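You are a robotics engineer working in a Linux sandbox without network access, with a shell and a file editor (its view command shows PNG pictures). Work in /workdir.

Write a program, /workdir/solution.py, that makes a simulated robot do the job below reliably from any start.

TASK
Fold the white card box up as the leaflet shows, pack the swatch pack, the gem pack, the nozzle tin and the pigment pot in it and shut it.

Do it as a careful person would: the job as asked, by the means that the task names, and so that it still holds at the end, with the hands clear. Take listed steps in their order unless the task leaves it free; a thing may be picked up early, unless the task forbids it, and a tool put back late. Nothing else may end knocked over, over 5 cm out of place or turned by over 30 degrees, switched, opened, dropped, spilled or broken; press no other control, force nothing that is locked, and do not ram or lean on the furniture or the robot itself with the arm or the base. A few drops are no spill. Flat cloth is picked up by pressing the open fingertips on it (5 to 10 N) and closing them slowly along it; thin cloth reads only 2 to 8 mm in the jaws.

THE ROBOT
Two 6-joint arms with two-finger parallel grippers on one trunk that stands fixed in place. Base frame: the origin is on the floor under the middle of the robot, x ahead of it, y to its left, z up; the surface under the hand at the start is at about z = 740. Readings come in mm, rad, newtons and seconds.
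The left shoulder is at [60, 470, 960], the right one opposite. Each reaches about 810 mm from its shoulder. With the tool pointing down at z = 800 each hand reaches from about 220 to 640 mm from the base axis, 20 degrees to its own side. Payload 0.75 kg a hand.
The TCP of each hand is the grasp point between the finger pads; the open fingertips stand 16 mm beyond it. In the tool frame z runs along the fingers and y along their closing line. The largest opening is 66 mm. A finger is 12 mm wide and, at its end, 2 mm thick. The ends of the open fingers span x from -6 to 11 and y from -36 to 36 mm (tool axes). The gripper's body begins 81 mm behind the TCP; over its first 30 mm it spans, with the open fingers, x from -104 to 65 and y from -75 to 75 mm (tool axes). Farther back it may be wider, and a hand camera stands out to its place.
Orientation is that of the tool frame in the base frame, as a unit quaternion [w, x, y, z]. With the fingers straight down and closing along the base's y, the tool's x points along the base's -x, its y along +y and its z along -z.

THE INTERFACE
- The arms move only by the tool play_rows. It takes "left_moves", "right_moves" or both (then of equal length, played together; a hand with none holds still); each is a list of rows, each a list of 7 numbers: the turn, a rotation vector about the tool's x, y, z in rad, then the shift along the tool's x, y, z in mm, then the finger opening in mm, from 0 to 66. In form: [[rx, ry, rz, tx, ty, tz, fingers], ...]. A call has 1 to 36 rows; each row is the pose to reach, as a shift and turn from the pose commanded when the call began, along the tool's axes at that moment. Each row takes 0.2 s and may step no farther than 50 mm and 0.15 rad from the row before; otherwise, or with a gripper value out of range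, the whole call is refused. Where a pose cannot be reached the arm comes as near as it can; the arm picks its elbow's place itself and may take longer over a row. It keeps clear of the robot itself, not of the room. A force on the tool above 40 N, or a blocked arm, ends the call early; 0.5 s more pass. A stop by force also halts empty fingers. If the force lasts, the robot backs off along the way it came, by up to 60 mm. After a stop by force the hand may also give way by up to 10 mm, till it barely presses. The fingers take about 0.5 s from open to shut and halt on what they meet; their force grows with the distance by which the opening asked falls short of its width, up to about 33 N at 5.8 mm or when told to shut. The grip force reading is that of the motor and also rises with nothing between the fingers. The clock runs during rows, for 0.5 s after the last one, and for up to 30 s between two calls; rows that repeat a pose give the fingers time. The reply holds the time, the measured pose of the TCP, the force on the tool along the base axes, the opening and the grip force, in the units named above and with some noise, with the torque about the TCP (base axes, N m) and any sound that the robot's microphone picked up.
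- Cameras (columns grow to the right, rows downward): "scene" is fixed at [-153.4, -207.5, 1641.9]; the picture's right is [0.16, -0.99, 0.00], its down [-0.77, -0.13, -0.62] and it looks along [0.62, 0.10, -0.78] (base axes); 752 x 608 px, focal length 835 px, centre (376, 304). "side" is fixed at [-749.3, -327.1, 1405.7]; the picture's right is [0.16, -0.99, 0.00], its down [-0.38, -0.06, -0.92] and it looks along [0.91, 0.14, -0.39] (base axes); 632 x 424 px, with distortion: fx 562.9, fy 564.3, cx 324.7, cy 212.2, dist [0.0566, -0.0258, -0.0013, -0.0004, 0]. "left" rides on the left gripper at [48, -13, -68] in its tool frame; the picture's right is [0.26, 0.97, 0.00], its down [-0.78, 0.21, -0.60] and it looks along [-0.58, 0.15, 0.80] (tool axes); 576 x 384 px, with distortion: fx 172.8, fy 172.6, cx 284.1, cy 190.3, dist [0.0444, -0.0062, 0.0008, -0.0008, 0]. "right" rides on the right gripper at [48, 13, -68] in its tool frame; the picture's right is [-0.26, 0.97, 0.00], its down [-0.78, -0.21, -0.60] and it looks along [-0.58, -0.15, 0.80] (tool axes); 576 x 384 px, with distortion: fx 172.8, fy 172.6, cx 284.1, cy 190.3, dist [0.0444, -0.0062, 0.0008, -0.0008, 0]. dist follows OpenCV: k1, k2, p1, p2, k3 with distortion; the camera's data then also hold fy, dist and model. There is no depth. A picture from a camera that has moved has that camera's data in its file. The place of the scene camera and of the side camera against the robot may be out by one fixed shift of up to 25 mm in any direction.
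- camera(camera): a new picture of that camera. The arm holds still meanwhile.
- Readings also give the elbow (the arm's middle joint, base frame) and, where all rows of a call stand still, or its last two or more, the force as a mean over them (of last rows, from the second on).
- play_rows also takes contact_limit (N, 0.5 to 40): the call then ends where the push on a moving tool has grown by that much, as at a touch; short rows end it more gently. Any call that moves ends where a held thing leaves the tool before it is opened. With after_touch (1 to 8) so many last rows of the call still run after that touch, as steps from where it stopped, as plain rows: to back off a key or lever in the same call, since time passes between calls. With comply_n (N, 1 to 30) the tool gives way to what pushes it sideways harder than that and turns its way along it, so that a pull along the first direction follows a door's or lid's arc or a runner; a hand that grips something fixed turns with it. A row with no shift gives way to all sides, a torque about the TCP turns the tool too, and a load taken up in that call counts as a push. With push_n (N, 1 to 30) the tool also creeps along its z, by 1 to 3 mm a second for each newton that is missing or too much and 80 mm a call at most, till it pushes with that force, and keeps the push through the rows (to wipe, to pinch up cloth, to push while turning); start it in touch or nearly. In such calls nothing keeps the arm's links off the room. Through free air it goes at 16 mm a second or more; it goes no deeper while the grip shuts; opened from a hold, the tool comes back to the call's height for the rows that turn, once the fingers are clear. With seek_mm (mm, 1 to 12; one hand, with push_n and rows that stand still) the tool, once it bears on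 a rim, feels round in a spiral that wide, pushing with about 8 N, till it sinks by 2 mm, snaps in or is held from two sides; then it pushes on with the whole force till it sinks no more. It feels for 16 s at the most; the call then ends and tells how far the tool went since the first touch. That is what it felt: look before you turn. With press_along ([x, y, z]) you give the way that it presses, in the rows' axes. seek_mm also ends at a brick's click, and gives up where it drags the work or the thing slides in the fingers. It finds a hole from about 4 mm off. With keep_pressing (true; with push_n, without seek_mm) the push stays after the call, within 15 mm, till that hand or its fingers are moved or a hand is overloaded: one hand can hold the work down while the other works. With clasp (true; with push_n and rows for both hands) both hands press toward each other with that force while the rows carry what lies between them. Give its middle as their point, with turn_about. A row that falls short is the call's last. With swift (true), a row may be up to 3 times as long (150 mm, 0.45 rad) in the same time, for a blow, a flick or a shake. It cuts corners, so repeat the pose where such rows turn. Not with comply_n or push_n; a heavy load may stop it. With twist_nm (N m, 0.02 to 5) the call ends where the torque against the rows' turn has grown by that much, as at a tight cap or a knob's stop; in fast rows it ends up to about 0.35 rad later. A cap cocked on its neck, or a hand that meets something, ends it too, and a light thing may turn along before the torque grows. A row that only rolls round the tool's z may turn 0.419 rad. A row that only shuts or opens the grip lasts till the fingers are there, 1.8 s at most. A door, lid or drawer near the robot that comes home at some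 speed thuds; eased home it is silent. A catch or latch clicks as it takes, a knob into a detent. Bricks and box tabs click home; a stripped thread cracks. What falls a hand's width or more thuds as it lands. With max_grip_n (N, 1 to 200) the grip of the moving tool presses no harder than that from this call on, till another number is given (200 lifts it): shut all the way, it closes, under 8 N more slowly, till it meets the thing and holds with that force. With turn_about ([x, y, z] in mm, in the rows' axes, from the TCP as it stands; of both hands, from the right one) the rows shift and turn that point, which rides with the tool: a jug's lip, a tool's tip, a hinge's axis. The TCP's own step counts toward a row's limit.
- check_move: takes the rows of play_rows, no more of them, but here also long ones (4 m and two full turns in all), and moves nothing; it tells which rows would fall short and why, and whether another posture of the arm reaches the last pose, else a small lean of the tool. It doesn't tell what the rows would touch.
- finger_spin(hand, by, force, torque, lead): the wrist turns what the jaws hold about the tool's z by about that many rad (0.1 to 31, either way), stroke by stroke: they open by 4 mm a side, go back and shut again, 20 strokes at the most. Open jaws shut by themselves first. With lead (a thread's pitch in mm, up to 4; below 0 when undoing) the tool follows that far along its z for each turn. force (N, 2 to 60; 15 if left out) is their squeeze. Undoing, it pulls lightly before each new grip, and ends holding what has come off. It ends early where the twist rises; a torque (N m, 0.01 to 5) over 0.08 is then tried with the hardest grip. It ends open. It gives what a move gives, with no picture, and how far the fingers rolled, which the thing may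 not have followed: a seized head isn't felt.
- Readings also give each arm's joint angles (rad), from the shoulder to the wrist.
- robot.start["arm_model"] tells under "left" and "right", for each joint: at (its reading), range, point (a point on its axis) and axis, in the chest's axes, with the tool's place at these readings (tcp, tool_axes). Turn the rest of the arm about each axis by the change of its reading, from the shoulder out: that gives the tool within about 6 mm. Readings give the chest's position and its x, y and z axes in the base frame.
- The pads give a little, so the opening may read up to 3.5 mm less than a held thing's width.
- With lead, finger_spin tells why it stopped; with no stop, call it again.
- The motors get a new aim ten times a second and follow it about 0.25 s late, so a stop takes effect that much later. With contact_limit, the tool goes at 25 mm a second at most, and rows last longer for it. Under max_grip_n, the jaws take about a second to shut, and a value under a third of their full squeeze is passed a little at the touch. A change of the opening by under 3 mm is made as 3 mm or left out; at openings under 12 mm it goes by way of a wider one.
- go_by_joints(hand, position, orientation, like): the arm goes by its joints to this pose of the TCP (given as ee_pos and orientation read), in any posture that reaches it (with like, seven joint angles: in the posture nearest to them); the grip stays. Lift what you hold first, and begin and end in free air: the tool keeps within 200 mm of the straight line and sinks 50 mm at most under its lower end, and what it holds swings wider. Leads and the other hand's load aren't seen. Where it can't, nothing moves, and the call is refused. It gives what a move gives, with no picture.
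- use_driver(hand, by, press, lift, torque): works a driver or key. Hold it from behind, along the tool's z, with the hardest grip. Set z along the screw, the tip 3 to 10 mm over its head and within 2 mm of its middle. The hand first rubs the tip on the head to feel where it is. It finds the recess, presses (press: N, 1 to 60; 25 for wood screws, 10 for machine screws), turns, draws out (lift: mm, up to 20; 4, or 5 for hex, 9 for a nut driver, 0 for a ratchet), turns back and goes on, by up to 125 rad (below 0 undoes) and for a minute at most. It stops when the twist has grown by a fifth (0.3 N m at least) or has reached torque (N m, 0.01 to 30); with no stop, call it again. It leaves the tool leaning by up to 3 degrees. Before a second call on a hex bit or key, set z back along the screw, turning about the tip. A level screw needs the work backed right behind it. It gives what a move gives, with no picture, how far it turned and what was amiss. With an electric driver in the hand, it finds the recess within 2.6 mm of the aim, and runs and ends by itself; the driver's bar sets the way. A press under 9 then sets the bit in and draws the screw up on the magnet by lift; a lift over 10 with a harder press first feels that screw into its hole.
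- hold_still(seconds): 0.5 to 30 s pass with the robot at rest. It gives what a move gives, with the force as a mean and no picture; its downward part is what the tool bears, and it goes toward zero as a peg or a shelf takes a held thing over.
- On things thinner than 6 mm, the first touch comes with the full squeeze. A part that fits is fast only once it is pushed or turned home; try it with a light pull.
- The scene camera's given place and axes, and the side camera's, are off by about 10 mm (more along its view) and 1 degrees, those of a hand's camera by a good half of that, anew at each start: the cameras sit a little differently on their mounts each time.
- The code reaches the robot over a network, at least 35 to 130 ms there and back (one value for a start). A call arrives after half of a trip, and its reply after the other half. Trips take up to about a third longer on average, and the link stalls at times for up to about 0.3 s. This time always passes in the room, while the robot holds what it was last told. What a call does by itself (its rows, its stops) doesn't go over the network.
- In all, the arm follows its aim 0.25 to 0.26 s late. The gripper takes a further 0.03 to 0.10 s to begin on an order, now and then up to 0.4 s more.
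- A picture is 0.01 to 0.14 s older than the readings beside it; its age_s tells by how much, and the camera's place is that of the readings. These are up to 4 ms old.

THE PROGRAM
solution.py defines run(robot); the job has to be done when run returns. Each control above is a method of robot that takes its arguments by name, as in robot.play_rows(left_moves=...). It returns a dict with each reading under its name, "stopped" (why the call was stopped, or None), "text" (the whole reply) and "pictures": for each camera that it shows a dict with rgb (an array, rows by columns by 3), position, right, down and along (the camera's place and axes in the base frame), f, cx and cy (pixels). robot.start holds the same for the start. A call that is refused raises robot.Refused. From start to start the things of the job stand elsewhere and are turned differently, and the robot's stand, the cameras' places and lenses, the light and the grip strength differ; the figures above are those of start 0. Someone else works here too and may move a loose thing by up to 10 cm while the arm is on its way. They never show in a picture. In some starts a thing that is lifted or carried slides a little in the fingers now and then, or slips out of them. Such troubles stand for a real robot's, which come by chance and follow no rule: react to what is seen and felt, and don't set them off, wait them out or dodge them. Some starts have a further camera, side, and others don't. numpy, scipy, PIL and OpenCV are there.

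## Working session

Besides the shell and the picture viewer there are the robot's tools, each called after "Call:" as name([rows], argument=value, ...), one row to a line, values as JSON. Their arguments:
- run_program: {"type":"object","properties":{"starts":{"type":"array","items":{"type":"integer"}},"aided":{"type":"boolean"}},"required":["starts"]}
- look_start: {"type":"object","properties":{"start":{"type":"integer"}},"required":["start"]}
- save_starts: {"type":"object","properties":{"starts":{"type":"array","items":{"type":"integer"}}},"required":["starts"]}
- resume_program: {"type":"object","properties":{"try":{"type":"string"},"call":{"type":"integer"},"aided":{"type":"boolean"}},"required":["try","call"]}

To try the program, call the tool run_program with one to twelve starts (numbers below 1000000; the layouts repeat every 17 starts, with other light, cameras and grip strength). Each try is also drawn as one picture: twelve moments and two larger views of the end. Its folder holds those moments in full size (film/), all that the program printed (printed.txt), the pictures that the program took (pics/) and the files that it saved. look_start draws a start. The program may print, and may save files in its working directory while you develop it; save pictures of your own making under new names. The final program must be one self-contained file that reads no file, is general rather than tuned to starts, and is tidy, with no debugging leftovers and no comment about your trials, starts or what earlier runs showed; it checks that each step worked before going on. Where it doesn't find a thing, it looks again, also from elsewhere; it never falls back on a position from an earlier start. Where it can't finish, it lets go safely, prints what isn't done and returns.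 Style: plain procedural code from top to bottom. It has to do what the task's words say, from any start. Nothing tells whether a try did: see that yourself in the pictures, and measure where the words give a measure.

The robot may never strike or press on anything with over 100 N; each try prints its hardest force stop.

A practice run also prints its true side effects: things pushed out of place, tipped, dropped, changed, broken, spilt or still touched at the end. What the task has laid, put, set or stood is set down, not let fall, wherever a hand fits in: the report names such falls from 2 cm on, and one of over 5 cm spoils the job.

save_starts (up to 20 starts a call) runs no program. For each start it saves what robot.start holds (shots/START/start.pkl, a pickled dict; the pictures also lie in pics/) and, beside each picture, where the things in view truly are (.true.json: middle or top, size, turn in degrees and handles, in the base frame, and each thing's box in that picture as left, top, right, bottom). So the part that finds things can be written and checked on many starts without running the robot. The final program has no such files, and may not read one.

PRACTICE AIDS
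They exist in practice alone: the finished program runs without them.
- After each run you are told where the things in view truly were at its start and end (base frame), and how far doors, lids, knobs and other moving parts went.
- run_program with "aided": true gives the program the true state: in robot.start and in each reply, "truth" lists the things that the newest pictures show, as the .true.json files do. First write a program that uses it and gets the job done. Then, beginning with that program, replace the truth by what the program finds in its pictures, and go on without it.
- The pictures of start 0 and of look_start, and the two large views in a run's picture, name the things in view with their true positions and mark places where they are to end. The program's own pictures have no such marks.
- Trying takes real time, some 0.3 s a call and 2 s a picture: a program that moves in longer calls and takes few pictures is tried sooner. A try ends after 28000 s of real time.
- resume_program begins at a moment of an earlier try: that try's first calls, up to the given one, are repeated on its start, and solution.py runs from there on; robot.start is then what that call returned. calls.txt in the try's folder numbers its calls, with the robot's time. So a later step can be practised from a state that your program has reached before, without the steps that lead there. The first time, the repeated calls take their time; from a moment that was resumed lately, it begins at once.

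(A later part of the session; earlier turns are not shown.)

```bash
cd /workdir && cat src/plan.py src/look.py
```

```text
# ---------------------------------------------------------------- choosing postures that fit

BODY = np.array([[[-24, -76, -96], [26, 76, -71]], [[-138, -25, -133], [15, 25, -93]], [[20, -29, -88], [64, 29, -54]], [[-28, -28, -232], [28, 28, -96]]], float)
PARK = np.array([0.35, -0.35, 1.85, 0.0, 1.55, 0.35])
PLATFORM_X, PLATFORM_Z = 186.0, 862.0
BODY_DOTS = np.concatenate([block_dots(lo, hi) for lo, hi in BODY])
FINGER_DOTS = np.array([[x0 + (x1 - x0) * f, 2 + 26 * f, 16 - 70 * f] for x0, x1 in ((-1.4, -26), (8.5, 26)) for f in (0.25, 0.5, 0.75, 1)])


def carry(T, P):
    """Points P of the frames T (..., 4, 4) in the base frame."""
    return P @ np.swapaxes(T[..., :3, :3], -1, -2) + T[..., None, :3, 3]


def hand_dots(T, width):
    fingers = FINGER_DOTS + np.multiply.outer(np.broadcast_to(width, T.shape[:-2]), [[0, 0.5, 0]])
    return np.concatenate([carry(T, BODY_DOTS), carry(T, fingers), carry(T, fingers * [1, -1, 1])], -2)


def gaps(T, width, dots):
    """For each tool pose, how near the points come to the hand's body and to its fingers."""
    if dots.size == 0 or T.size == 0:
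        return np.full((2,) + T.shape[:-2], 99.0)
    x, y, z = np.moveaxis((dots - T[..., None, :3, 3]).astype(np.float32) @ T[..., :3, :3].astype(np.float32), -1, 0)
    y = np.abs(y)
    body = np.min([np.maximum(np.maximum(np.abs(x - (a[0] + b[0]) / 2) - (b[0] - a[0]) / 2, y - b[1]),
                              np.abs(z - (a[2] + b[2]) / 2) - (b[2] - a[2]) / 2).min(-1) for a, b in BODY.tolist()], 0)
    y, up = y - np.asarray(width, np.float32)[..., None] / 2, np.minimum(16 - z, 68)
    finger = np.max([z - 16, -72 - z, 0.08 * up - y, 0.93 * (y - 2 - 0.39 * up), 0.95 * (x - 8.5 - 0.26 * up), 0.95 * (-1.4 - 0.36 * up - x)], 0)
    return np.array([body, finger.min(-1)])


def reach(h, T):
    """Joint angles for many tool poses, and for each how many mm it has to spare."""
    s = SIDE[h]
    w = T[..., :3, 3] - HAND * T[..., :3, 2] - shoulder(h)
    far = np.linalg.norm(w, axis=-1)
    e = np.arccos(np.clip((far ** 2 - UPPER ** 2 - FORE ** 2) / (2 * UPPER * FORE), -1, 1))
    a = np.arccos(w[..., 2] / far) - np.arctan2(FORE * np.sin(e), UPPER + FORE * np.cos(e))
    yaw = np.arctan2(w[..., 1], w[..., 0])
    F = Rot.from_euler('ZY', np.stack([yaw, a + e], -1).reshape(-1, 2)).as_matrix().reshape(w.shape + (3,))
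    M = np.swapaxes(F, -1, -2) @ T[..., :3, :3]
    q = np.stack([s * yaw, a - BEND, e + BEND, s * np.arctan2(M[..., 1, 2], M[..., 0, 2]), np.arccos(np.clip(M[..., 2, 2], -1, 1)),
                  s * np.arctan2(M[..., 2, 1], -M[..., 2, 0])], -1) - S.arm[h].off
    room = np.min([597 - far, 200 * (Q_HI[1] - 0.01 - q[..., 1]), 150 * (q[..., 4] - 0.2),
                   150 * np.minimum(Q_HI - q, q - Q_LO)[..., 2:].min(-1)], 0)
    return q, room


def forearm_dots(h, T):
    """Points along the forearm, from the wrist back, for tool poses T."""
    wrist = T[..., :3, 3] - HAND * T[..., :3, 2]
    w = wrist - shoulder(h)
    half = np.linalg.norm(w, axis=-1, keepdims=True) / 2
    elbow = shoulder(h) + w / 2 + unit(UP - unit(w) * unit(w)[..., 2:]) * np.sqrt(np.maximum(303 ** 2 - half ** 2, 0))
    return wrist[..., None, :] + (elbow - wrist)[..., None, :] * np.linspace(0, 0.6, 6)[:, None]


def arm_gaps(h, T, width, others, widths):
    """How much room is left between one arm at each of the poses T and the other arm at each of its poses."""
    own, far = hand_dots(T, width), forearm_dots(OTHER[h], others)
    hands = gaps(others[:, None], widths[:, None], own).min(0) - 10
    return np.min([hands, gaps(others[:, None], widths[:, None], forearm_dots(h, T))[0] - 58, gaps(T, width, far[:, None])[0] - 58], 0)


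def room_dots(without=None):
    """Points on the things that no hand may touch."""
    return np.concatenate([S.leaflet] + [apply(T, ITEMS[name]) for name, T in S.items.items() if name != without])


def fixed_gap(P):
    """How far sets of points keep from the robot's platform and from the walls."""
    walls = -(P @ S.walls[:, :3].T + S.walls[:, 3]).max(-1, initial=-99)
    return np.minimum(np.maximum(P[..., 0] - PLATFORM_X, P[..., 2] - PLATFORM_Z), walls).min(-1)


def leeway(h, T, width, dots, touched=None):
    """The least margins (reach, table, platform, things) of paths T (count, steps, 4, 4); the fingers may meet `touched`."""
    q, room = reach(h, T)
    margins = np.full((len(T), 4), -99.0)
    margins[:, 0] = room.min(1) - S.slack - 500 * (np.abs(np.diff(q, axis=1, prepend=q[:, :1])).max((1, 2)) > 2)
    ok = margins[:, 0] > 0
    if ok.any():
        P = hand_dots(T[ok], width[ok])
        margins[ok, 1] = P[..., :len(BODY_DOTS), 2].min((1, 2)) - S.B[2, 3] - 7
        margins[ok, 2] = fixed_gap(P).min(1) - S.slack
    ok = margins[:, :3].min(1) > 0
    margins[ok, 3] = 99
    for k in range(T.shape[1]):
        body, finger = gaps(T[ok, k], width[ok, k], dots[k] if isinstance(dots, list) else dots)
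        margins[ok, 3] = np.min([margins[ok, 3], body - 4, 2 * finger], 0)
        if touched is not None:
            margins[ok, 3] = np.minimum(margins[ok, 3], gaps(T[ok, k], width[ok, k], touched[k])[0] - 2)
        ok &= margins[:, 3] > 0
    return margins


def strain(margins):
    """A cost that grows as margins run out."""
    return np.where(margins > 0, np.exp(-np.maximum(margins, 0) / 10), 50 - margins).sum(-1)


def stance(tilt, lean, flip):
    """Fingers down and closing along x, then tilted along y and leaned toward +x (degrees)."""
    return ry(np.radians(lean)) @ rx(np.radians(tilt)) @ np.array([[0, flip, 0], [flip, 0, 0], [0, 0, -1.0]])


def on_tip(R, point, across=0.0, down=-UP):
    """The tool pose with the lower corner of a fingertip (`across` along the tool's y) at a point."""
    corner = TIP + [5 * np.clip(8 * (down @ R[:, 0]), -1, 1), across, 0]
    return pose(R, np.asarray(point, float) - R @ corner)


def option(h, poses, widths, cost=0.0, **more):
    return SimpleNamespace(hand=h, T=np.array(poses), width=np.broadcast_to(widths, len(poses)).astype(float), cost=cost, **more)


def ranked(options, dots, touched=None):
    """The options that fit, the roomiest first."""
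    for h in SIDE:
        own = [o for o in options if o.hand == h]
        if own:
            margins = leeway(h, np.array([o.T for o in own]), np.array([o.width for o in own]), dots, touched)
            for o, m in zip(own, margins):
                o.margins, o.score = m, o.cost + strain(m)
    return sorted([o for o in options if o.score < 50], key=lambda o: o.score)


def best(options, dots, what):
    found = ranked(options, dots)
    if not found:
        raise Trouble('no posture fits to ' + what)
    return found[0]


def holds(spots, widths, near=None):
    """Ways to press the fingertips down on spots of the box (its own frame)."""
    out = []
    for h in SIDE:
        home = apply(inv(S.B), shoulder(h))
        for way in np.arctan2(home[1], home[0]) + np.radians([-75, -50, -25, 0, 25, 50, 75]):
            for tilt, flip in product((8, 18, 28, 38), (1, -1)):
                R = rz(way + np.pi / 2) @ stance(tilt, 0, flip)
                for T in [S.B @ on_tip(R, spot) for spot in spots]:
                    cost = tilt / 150 + (0 if near is None else np.linalg.norm((T[:3, 3] - near)[:2]) / 250)
                    out += [option(h, [shift(70 * UP) @ T, T], width, cost + 0.25 * k) for k, width in enumerate(widths)]
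    return out


def best_pair(workers, holders, what, shy=0.0):
    """The best way to work with one hand while the other holds."""
    pick, least = None, 50
    for w in workers[:40]:
        others = [o for o in holders if o.hand != w.hand and o.score + w.score < least][:600]
        if others:
            gap = arm_gaps(w.hand, w.T, w.width, np.array([o.T[-1] for o in others]), np.array([o.width[-1] for o in others])).min(1)
            total = w.score + np.array([o.score for o in others]) + 1.5 * strain(gap[:, None]) + shy * np.exp(-gap / 20)
            if total.min() < least:
                pick, least = (w, others[total.argmin()]), total.min()
    if pick is None:
        raise Trouble('no two postures fit to ' + what)
    return pick


def viewpoints(dots, tilts=(12, 25, 40)):
    """Tool poses from which a hand's camera sees these points past its fingers, the best first."""
    target, options = dots.mean(0), []
    for h in SIDE:
        home, lens = np.arctan2(*(shoulder(h) - target)[1::-1]), S.lens[h]
        for (way, tilt), roll in product([(0, 0)] + list(product((-70, -25, 25, 70), tilts)), range(0, 360, 30)):
            R = rz(home + np.radians(way + 90)) @ stance(tilt, 0, 1) @ rz(np.radians(roll))
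            for far in (220, 280, 350, 440):
                T = pose(R, target - R @ (MOUNT[h][:3, 3] + far * unit([-0.15, 0, 1])))
                seen = np.nan_to_num(pixels(lens['open'], project(lens, T @ S.arm[h].mount, dots))).mean()
                options.append(option(h, [T], 66, 2.5 * (1 - seen) + far / 300 + tilt / 100))
    found = [o for o in ranked(options, np.concatenate([raised_dots(), room_dots()])) if min(o.margins[3] - 20, *o.margins[1:3]) > 20]
    for o in found:
        o.q, o.eye = reach(o.hand, o.T[0])[0], apply(o.T[0], MOUNT[o.hand][:3, 3])
    return found


def travel(h, T, width=None):
    """Swing a hand through free air to a pose or to joint angles, by the lowest way that clears everything."""
    a, other = S.arm[h], OTHER[h]
    if a.adrift:
        anchor(h, a.aim)
    goal = reach(h, T)[0] if T.ndim == 2 else T
    width = a.grip if width is None else width
    dots = np.concatenate([raised_dots(), room_dots(S.held)])

    def over(q, rise):
        T = fk(h, q + a.off)
        inward = unit((shoulder(h) - T[:3, 3]) * [1, 1, 0])
        return next((q for q, room in (reach(h, shift(rise * UP + d * inward) @ T) for d in (0, 20, 40, 70, 100)) if room > 0), PARK)
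    ways = [[goal]] + [[over(a.aim, z), over(goal, z), goal] for z in (25, 60, 120)] + [[over(a.aim, 110), PARK, over(goal, 110), goal]]
    scores = []
    for way in ways:
        stops = [a.aim] + way
        path = np.array([fk(h, p + (q - p) * f + a.off) for p, q in zip(stops, stops[1:]) for f in np.linspace(0, 1, 3 + int(12 * np.abs(q - p).max()))])
        P, widths = hand_dots(path, width), np.full(len(path), width)
        room = [gaps(path, widths, dots).min(0), P[..., 2].min(1) - S.B[2, 3] - 25, fixed_gap(P) + 10,
                arm_gaps(h, path, widths, aimed(other)[None], np.array([S.arm[other].grip]))[0] + 10]
        if S.held:
            room.append(cKDTree(dots).query(carry(path @ S.in_hand, ITEMS[S.held]))[0].min(1))
        scores.append(sum(min(gap.min() - min(gap[0], gap[-1], 22) + 4, 0) for gap in room))
        if scores[-1] == 0:
            break
    swing({h: ways[int(np.argmax(scores))]}, {h: width})


def park(h):
    if np.abs(S.arm[h].aim - PARK).max() > 0.01:
        travel(h, PARK)

# ---------------------------------------------------------------- looking

OVERVIEW = np.array([[0.8, -0.2, 1.75, 0, 1.85, 0.8], [0.8, -0.05, 1.6, 0, 1.5, 0.8], [0.65, 0.15, 1.35, 0, 1.25, 0.55]])


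def overview(aside=0.0):
    """Pictures of the whole table from high above it."""
    pics = []
    for h in SIDE:
        park(OTHER[h])
        for q in OVERVIEW:
            travel(h, q + aside * np.array([1, 0, 0, -1, 0, 4]), 66)
            pics.append(take(h))
    return pics


def sight_in(count):
    """Calibrate both arms on the flat blank, with views from postures as unlike as may be."""
    options, fits = viewpoints(box_dots()[::3], (15, 30, 45)), []
    for h in SIDE:
        own = [o for o in options if o.hand == h][:250]
        park(OTHER[h])
        for k in range(count if own else 0):
            used = [v.q for v in S.views + fits if v.hand == h] + [PARK]
            o = max(own, key=lambda o: min(np.linalg.norm((o.q - q)[3:] * [1, 1.5, 0.7]) for q in used) - 0.8 * o.score)
            travel(h, o.q, (66, 30)[k % 2])
            S.pics.append(take(h))
            fits.append(see_flat(S.pics[-1], S.B))
        S.mounts[h] = fit_mount(h, [p for p in S.pics if p['cam'] == h])
    if (keep_views(fits) < 2.5).sum() < 0.75 * (len(S.views) + sum(f not in S.views for f in fits)):
        raise Trouble('the views of the flat box do not agree')


def survey(aside):
    """Find the blank, the table, the leaflet and the items, and calibrate the arms."""
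    S.pics = overview(aside)
    S.lens, S.mounts = {}, {}
    for h in SIDE:
        own = [p for p in S.pics if p['cam'] == h]
        S.mounts[h] = fit_mount(h, own)
        S.arm[h].mount = MOUNT[h] @ dpose(S.mounts[h][0])
        fingers = np.max([p['open'] for p in own], 0) * (np.arange(len(own[0]['open'])) < own[0]['cy'] + 25)[:, None]
        S.lens[h] = {**own[0], 'open': cv2.erode(fingers, np.ones((15, 15)), borderValue=0)}
    find_blank(S.pics)
    map_room(S.pics)
    sight_in(3)
    map_room(S.pics)
    note_items(S.pics, ITEMS)


def note_items(pics, names):
    """Take over the places of those of the items named that the pictures show beside the box."""
    box = cKDTree(box_dots()[:, :2])
    for name in names:
        S.items.update({name: T for T in [T for T in find_item(name, pics) if box.query(T[:2, 3])[0] > 14][:1]})


def seek_item(name):
    for aside in (0.0, 0.15, -0.15):
        found = find_item(name, overview(aside))
        if found:
            S.items[name] = found[0]
            return
    raise Trouble('the %s is not to be seen' % name)


def sure(fit, ranges):
    return fit.share > 0.6 and max(fit.sd[:2]) < 1.5 and all(sum(fit.agree[n] for n in family([name])) >= 12 for name in ranges)


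def look(ranges=None, tilts=(12, 25, 40), least=1):
    """See where the box stands and how far its creases are bent; those in `ranges` may stand anywhere between two angles."""
    ranges, pics = ranges or {}, []
    options = viewpoints(np.concatenate([box_dots()[::5]] + [box_dots([n]) for n in ranges]), tilts)
    for _ in range(3):
        if options:
            o = min(options, key=lambda o: o.score + 0.12 * np.abs(o.q - S.arm[o.hand].aim).sum())
            park(OTHER[o.hand])
            travel(o.hand, o.q, 66)
            pics.append(take(o.hand))
            options = [p for p in options if np.linalg.norm(p.eye - o.eye) > 110]
            fit = see_box(pics, S.B, S.ang, ranges)
            if sure(fit, ranges) and len(pics) >= least:
                break
    if not pics or fit.share < 0.5:
        pics += overview()
        fit = max([see_box(pics, B, S.ang, ranges) for B in [S.B] + search_box(pics, 6)], key=lambda f: sum(f.agree.values()) * f.share)
        if fit.share < 0.4:
            raise Trouble('the box is not to be seen')
    moved = fit.B @ inv(S.B)
    S.items.update({name: moved @ S.items[name] for name in S.packed})
    S.B, S.ang = fit.B, fit.angles
    note_items(pics, [name for name in ITEMS if name not in S.packed])
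    return pics


def check_box(h):
    """Make sure from close by that the box still stands where it was seen."""
    if not S.trusted:
        pic = take(h)
        e = edges_seen(pic, camera_pose(pic), frames(S.B, S.ang), list(PANELS), 9)
        if e.found.sum() < 0.35 * len(e.found) - 10:
            S.trusted = True
            raise Trouble('the box is not where it was')
```

```bash
cd /workdir && cat src/task.py src/job.py
```

```text
# ---------------------------------------------------------------- coming down on things

def arrive(o, hover=8.0):
    """Come down from the first pose of an option to just over its second, and correct the sag there."""
    move(o.hand, shift(hover * UP) @ o.T[1], 12)
    settle(o.hand)


def press(o, force):
    """Set the fingertips down on the box."""
    travel(o.hand, o.T[0], o.width[0])
    check_box(o.hand)
    arrive(o)
    move(o.hand, shift(-UP) @ o.T[1], 2.5)
    lean(o.hand, -force * UP)


def lift_off(h, rise=70.0):
    S.arm[h].push = np.zeros(3)
    move(h, shift(6 * UP) @ aimed(h), 3)
    move(h, shift((rise - 6) * UP) @ aimed(h), 16)


def let_go():
    """Stop pushing, ease the jaws and lift whichever hand is low."""
    S.held = None
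    for h, a in S.arm.items():
        a.push, a.bias, a.aim = np.zeros(3), np.zeros(6), a.q
        low = S.B[2, 3] + 110 - where(h)[2, 3]
        if low > 0:
            try:
                set_grip(h, min(S.reading[h + '_grip_width'] + 10, 66))
                lift_off(h, low + 10)
            except (Trouble, S.robot.Refused) as trouble:
                print('While letting go:', trouble)


# ---------------------------------------------------------------- carrying the items

SLOTS = {'swatch pack': (-25, 32), 'gem pack': (-31, -32), 'nozzle tin': (30, -32), 'pigment pot': (36, 32)}
ITEM_GRIP = 9


def is_round(name):
    return np.ptp(ITEMS[name][:, 0]) < np.ptp(ITEMS[name][:, 1]) + 1


def plan_carry(name, goals):
    """How to take an item across its width and set it down at one of the goals, each a pose and a cost."""
    width, at = np.ptp(ITEMS[name][:, 1]), S.items[name]
    dots, options = np.concatenate([raised_dots(), room_dots(name)]), []
    for h, yaw, tilt in product(SIDE, range(0, 360, 20 if is_round(name) else 180), (0, 10, -10, 20, -20, 30, -30, 40, -40)):
        R = rz(np.radians(yaw + 90)) @ stance(tilt, 0, 1)
        T = at @ pose(R, 12.5 * UP - R @ [TIP[0], 0, 8])
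        options += [option(h, [shift(85 * UP) @ T, T], min(width + gap, 66), abs(tilt) / 60 + 6 / gap) for gap in (26, 12)]
    grasps, options = ranked(options, dots), []
    for g in [g for h in SIDE for tilt in range(5) for g in [g for g in grasps if g.hand == h and round(np.arccos(-g.T[1][2, 2]) / 0.175) == tilt][:3]]:
        for goal, cost in goals:
            T, rise = goal @ inv(at) @ g.T[1], 72 if goal[2, 3] > at[2, 3] + 1 else 40
            options.append(option(g.hand, [shift(rise * UP) @ T, T], width + 11, g.score + cost, grasp=g, goal=goal))
    return best(options, dots, 'carry the ' + name)


def carry_item(name, goals):
    """Pick an item up, having looked at it from close by, and set it down at one of the goals."""
    width, seen = np.ptp(ITEMS[name][:, 1]), None
    for _ in range(5):
        o = plan_carry(name, goals())
        h, grasp = o.hand, o.grasp
        if seen == h and np.abs(grasp.T[0] - aimed(h))[:3].max(0) @ [30, 0, 30, 1] < 20:
            break
        park(OTHER[h])
        travel(h, grasp.T[0], 66)
        found, seen = find_item(name, [take(h)]), h
        if found:
            S.items[name] = found[0] @ pose(rz(nearest_turn(name, found[0])), [0, 0, 0])
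        else:
            seek_item(name)
            seen = None
    else:
        raise Trouble('the %s keeps moving' % name)
    move(h, grasp.T[0], widths=grasp.width[0])
    arrive(grasp, 24)
    move(h, grasp.T[1], 5)
    set_grip(h, 0, ITEM_GRIP)
    if not width - 8 < S.reading[h + '_grip_width'] < width + 4:
        raise Trouble('the %s is not in the jaws' % name)
    S.held, S.in_hand = name, inv(where(h)) @ S.items[name]
    S.in_hand[1, 3] = 0
    over, down = shift(o.goal[:3, 3] - apply(o.T[1], S.in_hand[:3, 3])) @ o.T
    try:
        lift_off(h, over[2, 3] - down[2, 3])
        travel(h, over)
        if o.goal[2, 3] > S.B[2, 3] + 1:
            check_box(h)
        arrive(option(h, [over, down], 0), 26)
        if S.reading[h + '_grip_width'] < width - 8:
            raise Trouble('the %s has slipped' % name)
        move(h, shift(-2 * UP) @ down, 4)
    except Trouble:
        if S.reading[h + '_grip_width'] > width - 8:
            put_back(h, grasp)
        raise
    S.held, S.items[name] = None, o.goal
    set_grip(h, o.width[0])
    lift_off(h, over[2, 3] - down[2, 3])


def nearest_turn(name, T):
    """The turn that brings a new sighting of an item as near to its last heading as its shape allows."""
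    off = place_of(S.items[name])[2] - place_of(T)[2]
    return off if is_round(name) else np.pi * np.round(off / np.pi)


def put_back(h, grasp):
    lift_off(h, max(grasp.T[0][2, 3] - aimed(h)[2, 3], 10))
    travel(h, grasp.T[0])
    move(h, grasp.T[1], 6)


def free_places(name, keep_off, nearer=0.0):
    """Poses on the bare table for an item, clear of the points given and of all other things."""
    spots = GRID[::3, ::3].reshape(-1, 3) * [1, 1, 0] + S.B[2, 3] * UP
    others = room_dots(name)
    room = np.min([cKDTree(keep_off[:, :2]).query(spots[:, :2])[0] - 25, cKDTree(others[:, :2]).query(spots[:, :2])[0], on_table(spots) + 15,
                   spots[:, 0] - PLATFORM_X - 30], 0) - ITEMS[name][:, 0].max() - 22
    goals = []
    for h in SIDE:
        far = np.linalg.norm((spots - shoulder(h))[:, :2], axis=1)
        cost = np.maximum(far - 520 + nearer, 0) / 70 + np.linalg.norm(spots - S.items[name][:3, 3], axis=1) / 500 + np.exp(-room / 20)
        for k in [k for k in np.argsort(cost) if room[k] > 0 and 300 < far[k] < 720][:25]:
            home = np.arctan2(*(spots[k] - shoulder(h))[1::-1])
            goals += [(box_pose([*spots[k, :2], home + a, spots[k, 2]]), cost[k]) for a in np.radians(np.arange(0, 360, 45 if is_round(name) else 90))]
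    return goals


def clear_way(places, margin):
    """Set aside the items that lie where the box is to stand or to pass."""
    swept = np.concatenate([apply(box_pose(x) @ inv(S.B), box_dots()) for x in places])
    tree = cKDTree(swept[:, :2])
    for name in [n for n in ITEMS if n not in S.packed]:
        persist(lambda: tree.query(apply(S.items[name], ITEMS[name])[:, :2])[0].min() > margin,
                lambda: carry_item(name, lambda: free_places(name, swept)), None, 'the %s lies in the way' % name)


def in_box(name):
    """Whether an item lies on the floor of the box, clear of where the wings and the flap come down."""
    P = apply(inv(S.B) @ S.items[name], ITEMS[name])
    return bool(-72 < P[:, 0].min() and P[:, 0].max() < 62 and np.abs(P[:, 1]).max() < 78)


def pack(name):
    """Put an item into its place in the box, by way of a handier place where one grip will not do."""
    def slot():
        return [(S.B @ pose(rz(np.radians(a)), [*SLOTS[name], CARD]), 0.0) for a in range(0, 360, 20 if is_round(name) else 180)]
    try:
        plan_carry(name, slot())
    except Trouble:
        carry_item(name, lambda: free_places(name, box_dots(), 100))
    carry_item(name, slot)
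    pics = look()
    found = find_item(name, pics) or find_item(name, look(least=2))
    if found:
        S.items[name] = found[0]
    if in_box(name):
        S.packed.add(name)


# ---------------------------------------------------------------- sliding the box

HANDY = np.array([412.0, 10.0, np.radians(90)])
BASE_SPOTS = [(u, v, CARD) for u in (-35, -10, 15, 35) for v in (-44, -22, 0, 22, 44)]


def toward(goal):
    step = np.r_[goal[:3], S.B[2, 3]] - place_of(S.B)
    step[2] = (step[2] + np.pi) % (2 * np.pi) - np.pi
    return step


def standing_room(places):
    """For poses of the box, how far it keeps from the leaflet and the walls, and how far its base lies within the table."""
    own, T = apply(inv(S.B), box_dots()[::2]), np.array([box_pose(x) for x in places])
    P = carry(T, own)
    walls = -(P @ S.walls[:, :3].T + S.walls[:, 3]).max((1, 2), initial=-99)
    return np.minimum(cKDTree(S.leaflet).query(P)[0].min(1), walls), on_table(carry(T, prism(SQUARE * [55, 80], 0))).min(1)


def standing_places():
    """Poses in which the box stands free between the arms, the handiest first."""
    places = np.array([[*HANDY + [x, y, np.radians(a)], S.B[2, 3]] for x, y, a in product(range(-70, 41, 10), range(-105, 61, 15), range(-36, 37, 6))])
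    clear, borne = standing_room(places)
    cost = (((places[:, :3] - HANDY) / [20, 35, 0.25]) ** 2).sum(1) + 8 * np.exp(-clear / 25) + 3 * np.exp(-borne / 12)
    return [places[k] for k in np.argsort(cost) if clear[k] > 20 and borne[k] > 0]


def plan_slide(goal):
    """The hands' paths for the next leg toward a pose, and the poses on the way: one hand shifts the box, two also turn it."""
    now, step = place_of(S.B), toward(goal)
    inside = [(73, 0, 56.5)] if S.packed else [(35, 0, CARD), (0, 0, CARD), (20, 40, CARD), (20, -40, CARD)] + [(105, 0, CARD)] * (S.ang['front wall'] < 3)
    on_lid = [(u, v, CARD) for u in (-215, -170) for v in (-30, 0, 30)] * (S.ang['back wall'] < 6)
    shares = [(1, 1), (0.5, 0.5)] * bool(abs(step[2]) > 0.04) + [(0.6, 0), (0.3, 0)] * bool(abs(step[2]) > 0.04 and np.hypot(*step[:2]) > 30)
    for along, round_ in shares + [(1, 0)] * bool(np.hypot(*step[:2]) > 6) + [(0, 0.5)] * bool(abs(step[2]) > 0.1):
        places = [now + step * [along, along, round_, 0] * f for f in np.linspace(0, 1, 6)]
        clear, borne = standing_room(places)
        if clear.min() < min(clear[0], 14) - 3 or borne.min() < min(borne[0], 0) - 25:
            continue
        moves = [box_pose(x) @ inv(S.B) for x in places]
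        dots, found = [np.concatenate([apply(D, raised_dots()), S.leaflet]) for D in moves[:1] + moves], []
        for spots in [inside] + [on_lid] * bool(round_):
            options = [option(o.hand, [o.T[0]] + [D @ o.T[1] for D in moves], 0, o.cost - abs(apply(inv(S.B), o.T[1, :3, 3])[0]) / 200 * round_)
                       for o in holds(spots, [0])]
            found.append(ranked(options, dots))
        if all(found) and not round_:
            return found[0][:1], places
        pairs = [(a.score + b.score + 1.5 * strain(arm_gaps(a.hand, a.T[k:k + 1], a.width[:1], b.T[k:k + 1], b.width[:1])[0] - 15), a, b)
                 for k in [-1] for h in SIDE for a in [o for o in found[0] if o.hand == h][:12] for b in [o for o in found[-1] if o.hand != h][:12]]
        score, *pair = min(pairs, key=lambda p: p[0], default=[99])
        if score < 50:
            return pair, places
    raise Trouble('no way fits to slide the box')


def slide_leg(goal):
    """Press the fingertips on the box and slide it toward a pose."""
    hands, places = plan_slide(goal)
    clear_way(places + [places[-1] + (toward(goal) - toward(places[-1])) * f for f in np.linspace(0, 1, 6)], 40)
    if len(hands) == 1:
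        park(OTHER[hands[0].hand])
    else:
        park(hands[1].hand)
    for o in hands:
        press(o, 5)
    start = {o.hand: where(o.hand)[:3, 3] - aimed(o.hand)[:3, 3] for o in hands}
    rows = int(max(np.linalg.norm(o.T[2, :3, 3] - o.T[1, :3, 3]) for o in hands) / 6) + 1
    play({o.hand: [joints_for(o.hand, shift(-UP) @ A @ dpose(dlog(inv(A) @ T) * (k + 1) / rows))
                   for A, T in zip(o.T[1:], o.T[2:]) for k in range(rows)] for o in hands})
    play({h: [joints_for(h, shift((miss - where(h)[:3, 3] + aimed(h)[:3, 3]) * [1, 1, 0]) @ aimed(h))] for h, miss in start.items()}, ramp=3)
    moved = box_pose(places[-1]) @ inv(S.B)
    S.items.update({name: moved @ S.items[name] for name in S.packed})
    S.B = moved @ S.B
    for o in hands:
        lift_off(o.hand)


def slide(goal, near=7.0):
    persist(lambda: np.hypot(*toward(goal)[:2]) < near and abs(toward(goal)[2]) < 0.05, lambda: slide_leg(goal), {}, 'the box does not slide into place', 8)


def feasible(plan, place):
    """Whether a step could be planned with the box at a pose, with some room to spare."""
    kept = S.B, S.items
    S.B, S.items, S.slack = box_pose(place), {}, 5.0
    try:
        return bool(plan())
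    except Trouble:
        return False
    finally:
        (S.B, S.items), S.slack = kept, 0.0


def fitted(plan):
    """Plan a step, first sliding the box to where the arms can do it if need be."""
    clear_way([place_of(S.B)], 25)
    try:
        return plan()
    except Trouble:
        places = standing_places()
    for _ in range(30):
        if places and feasible(plan, places[0]):
            slide(places[0])
            clear_way([place_of(S.B)], 45)
            break
        places = [x for x in places if np.linalg.norm((x - places[0])[:3] / [14, 20, 0.13]) > 1]
    return plan()


def persist(done, action, ranges, failure, tries=4):
    """Repeat an action, and unless `ranges` is None a look at the box, till it is done."""
    for _ in range(tries):
        if done():
            return
        try:
            action()
            S.trusted = False
            if ranges is None:
                continue
        except (Trouble, S.robot.Refused) as trouble:
            print('Trying again:', trouble)
            let_go()
        look(ranges)
    if not done():
        raise Trouble(failure)

# ---------------------------------------------------------------- the job

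def find_everything():
    for h in SIDE:
        anchor(h, PARK)
    for aside in (0.0, 0.12, -0.12):
        try:
            survey(aside)
            break
        except Trouble as trouble:
            print('Looking again:', trouble)
    else:
        raise Trouble('the cameras do not show the flat box')
    for name in ITEMS:
        if name not in S.items:
            seek_item(name)


def centre_blank():
    """Slide the blank between the arms and finish the calibration there."""
    def calibrate_here():
        S.views = [v for v in S.views if v.place == 0]
        S.places = [S.places[0], place_of(S.B)]
        sight_in(4)
        S.pics = []
    places = standing_places()
    if not places:
        raise Trouble('there is no room to fold the box')
    slide(places[0], 12)
    persist(lambda: not S.pics, calibrate_here, None, 'the arms cannot be calibrated', 3)


def fold_sides():
    for name in SIDES:
        stand_up(name, 76, 141)


def fold_ears():
    for name in EARS:
        persist(lambda: S.ang[name] > 72, lambda: fold_ear(name), {name: (-30, 130), PANELS[name].parent: (50, 100)}, 'the %s does not stay in' % name)


def fold_front():
    persist(lambda: S.ang['front wall'] > 28, raise_front, {'front wall': (0, 70), 'inner wall': (0, 45)}, 'the front wall does not stay up', 6)
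    for _ in range(4):
        for name in SIDES:
            persist(lambda: S.ang[name] > 77, lambda: lay_over(name, 93), {name: (50, 100)}, 'the %s does not stay up' % name)
        try:
            lock_front()
            return look()
        except (Trouble, S.robot.Refused) as trouble:
            print('Trying again:', trouble)
            let_go()
            look({'front wall': (20, 95), 'wall top': (0, 92), 'inner wall': (10, 125)}, least=2)
    raise Trouble('the front wall does not lock')


def fold_lid():
    for name in WINGS:
        stand_up(name, 85, 162)
    stand_up('lid flap', 56, 105)
    persist(lambda: S.ang['back wall'] + S.ang['lid'] > 14, raise_lid, {'back wall': (0, 60)}, 'the lid does not stay up')


def pack_items():
    for name in ITEMS:
        persist(lambda: name in S.packed, lambda: pack(name), None, 'the %s is not in the box' % name, 6)


def shut_box():
    persist(lambda: S.ang['back wall'] + S.ang['lid'] > 176, shut_lid, {'back wall': (10, 95), 'lid': (0, 100)}, 'the lid does not stay shut', 3)


STEPS = [('find the box and the items', find_everything), ('bring the box within reach', centre_blank), ('fold up the sides', fold_sides),
         ('fold in the ears', fold_ears), ('fold and lock the front wall', fold_front), ('fold the wings, the flap and the lid', fold_lid),
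         ('pack the four items', pack_items), ('shut the box', shut_box)]


def run(robot):
    begin(robot)
    for k, (_, step) in enumerate(STEPS):
        try:
            step()
        except (Trouble, robot.Refused) as trouble:
            let_go()
            print('Stopped: %s. Not done: %s.' % (trouble, '; '.join(what for what, _ in STEPS[k:])))
            return
    for h in SIDE:
        park(h)
    print('The box is folded, packed and shut.')
```

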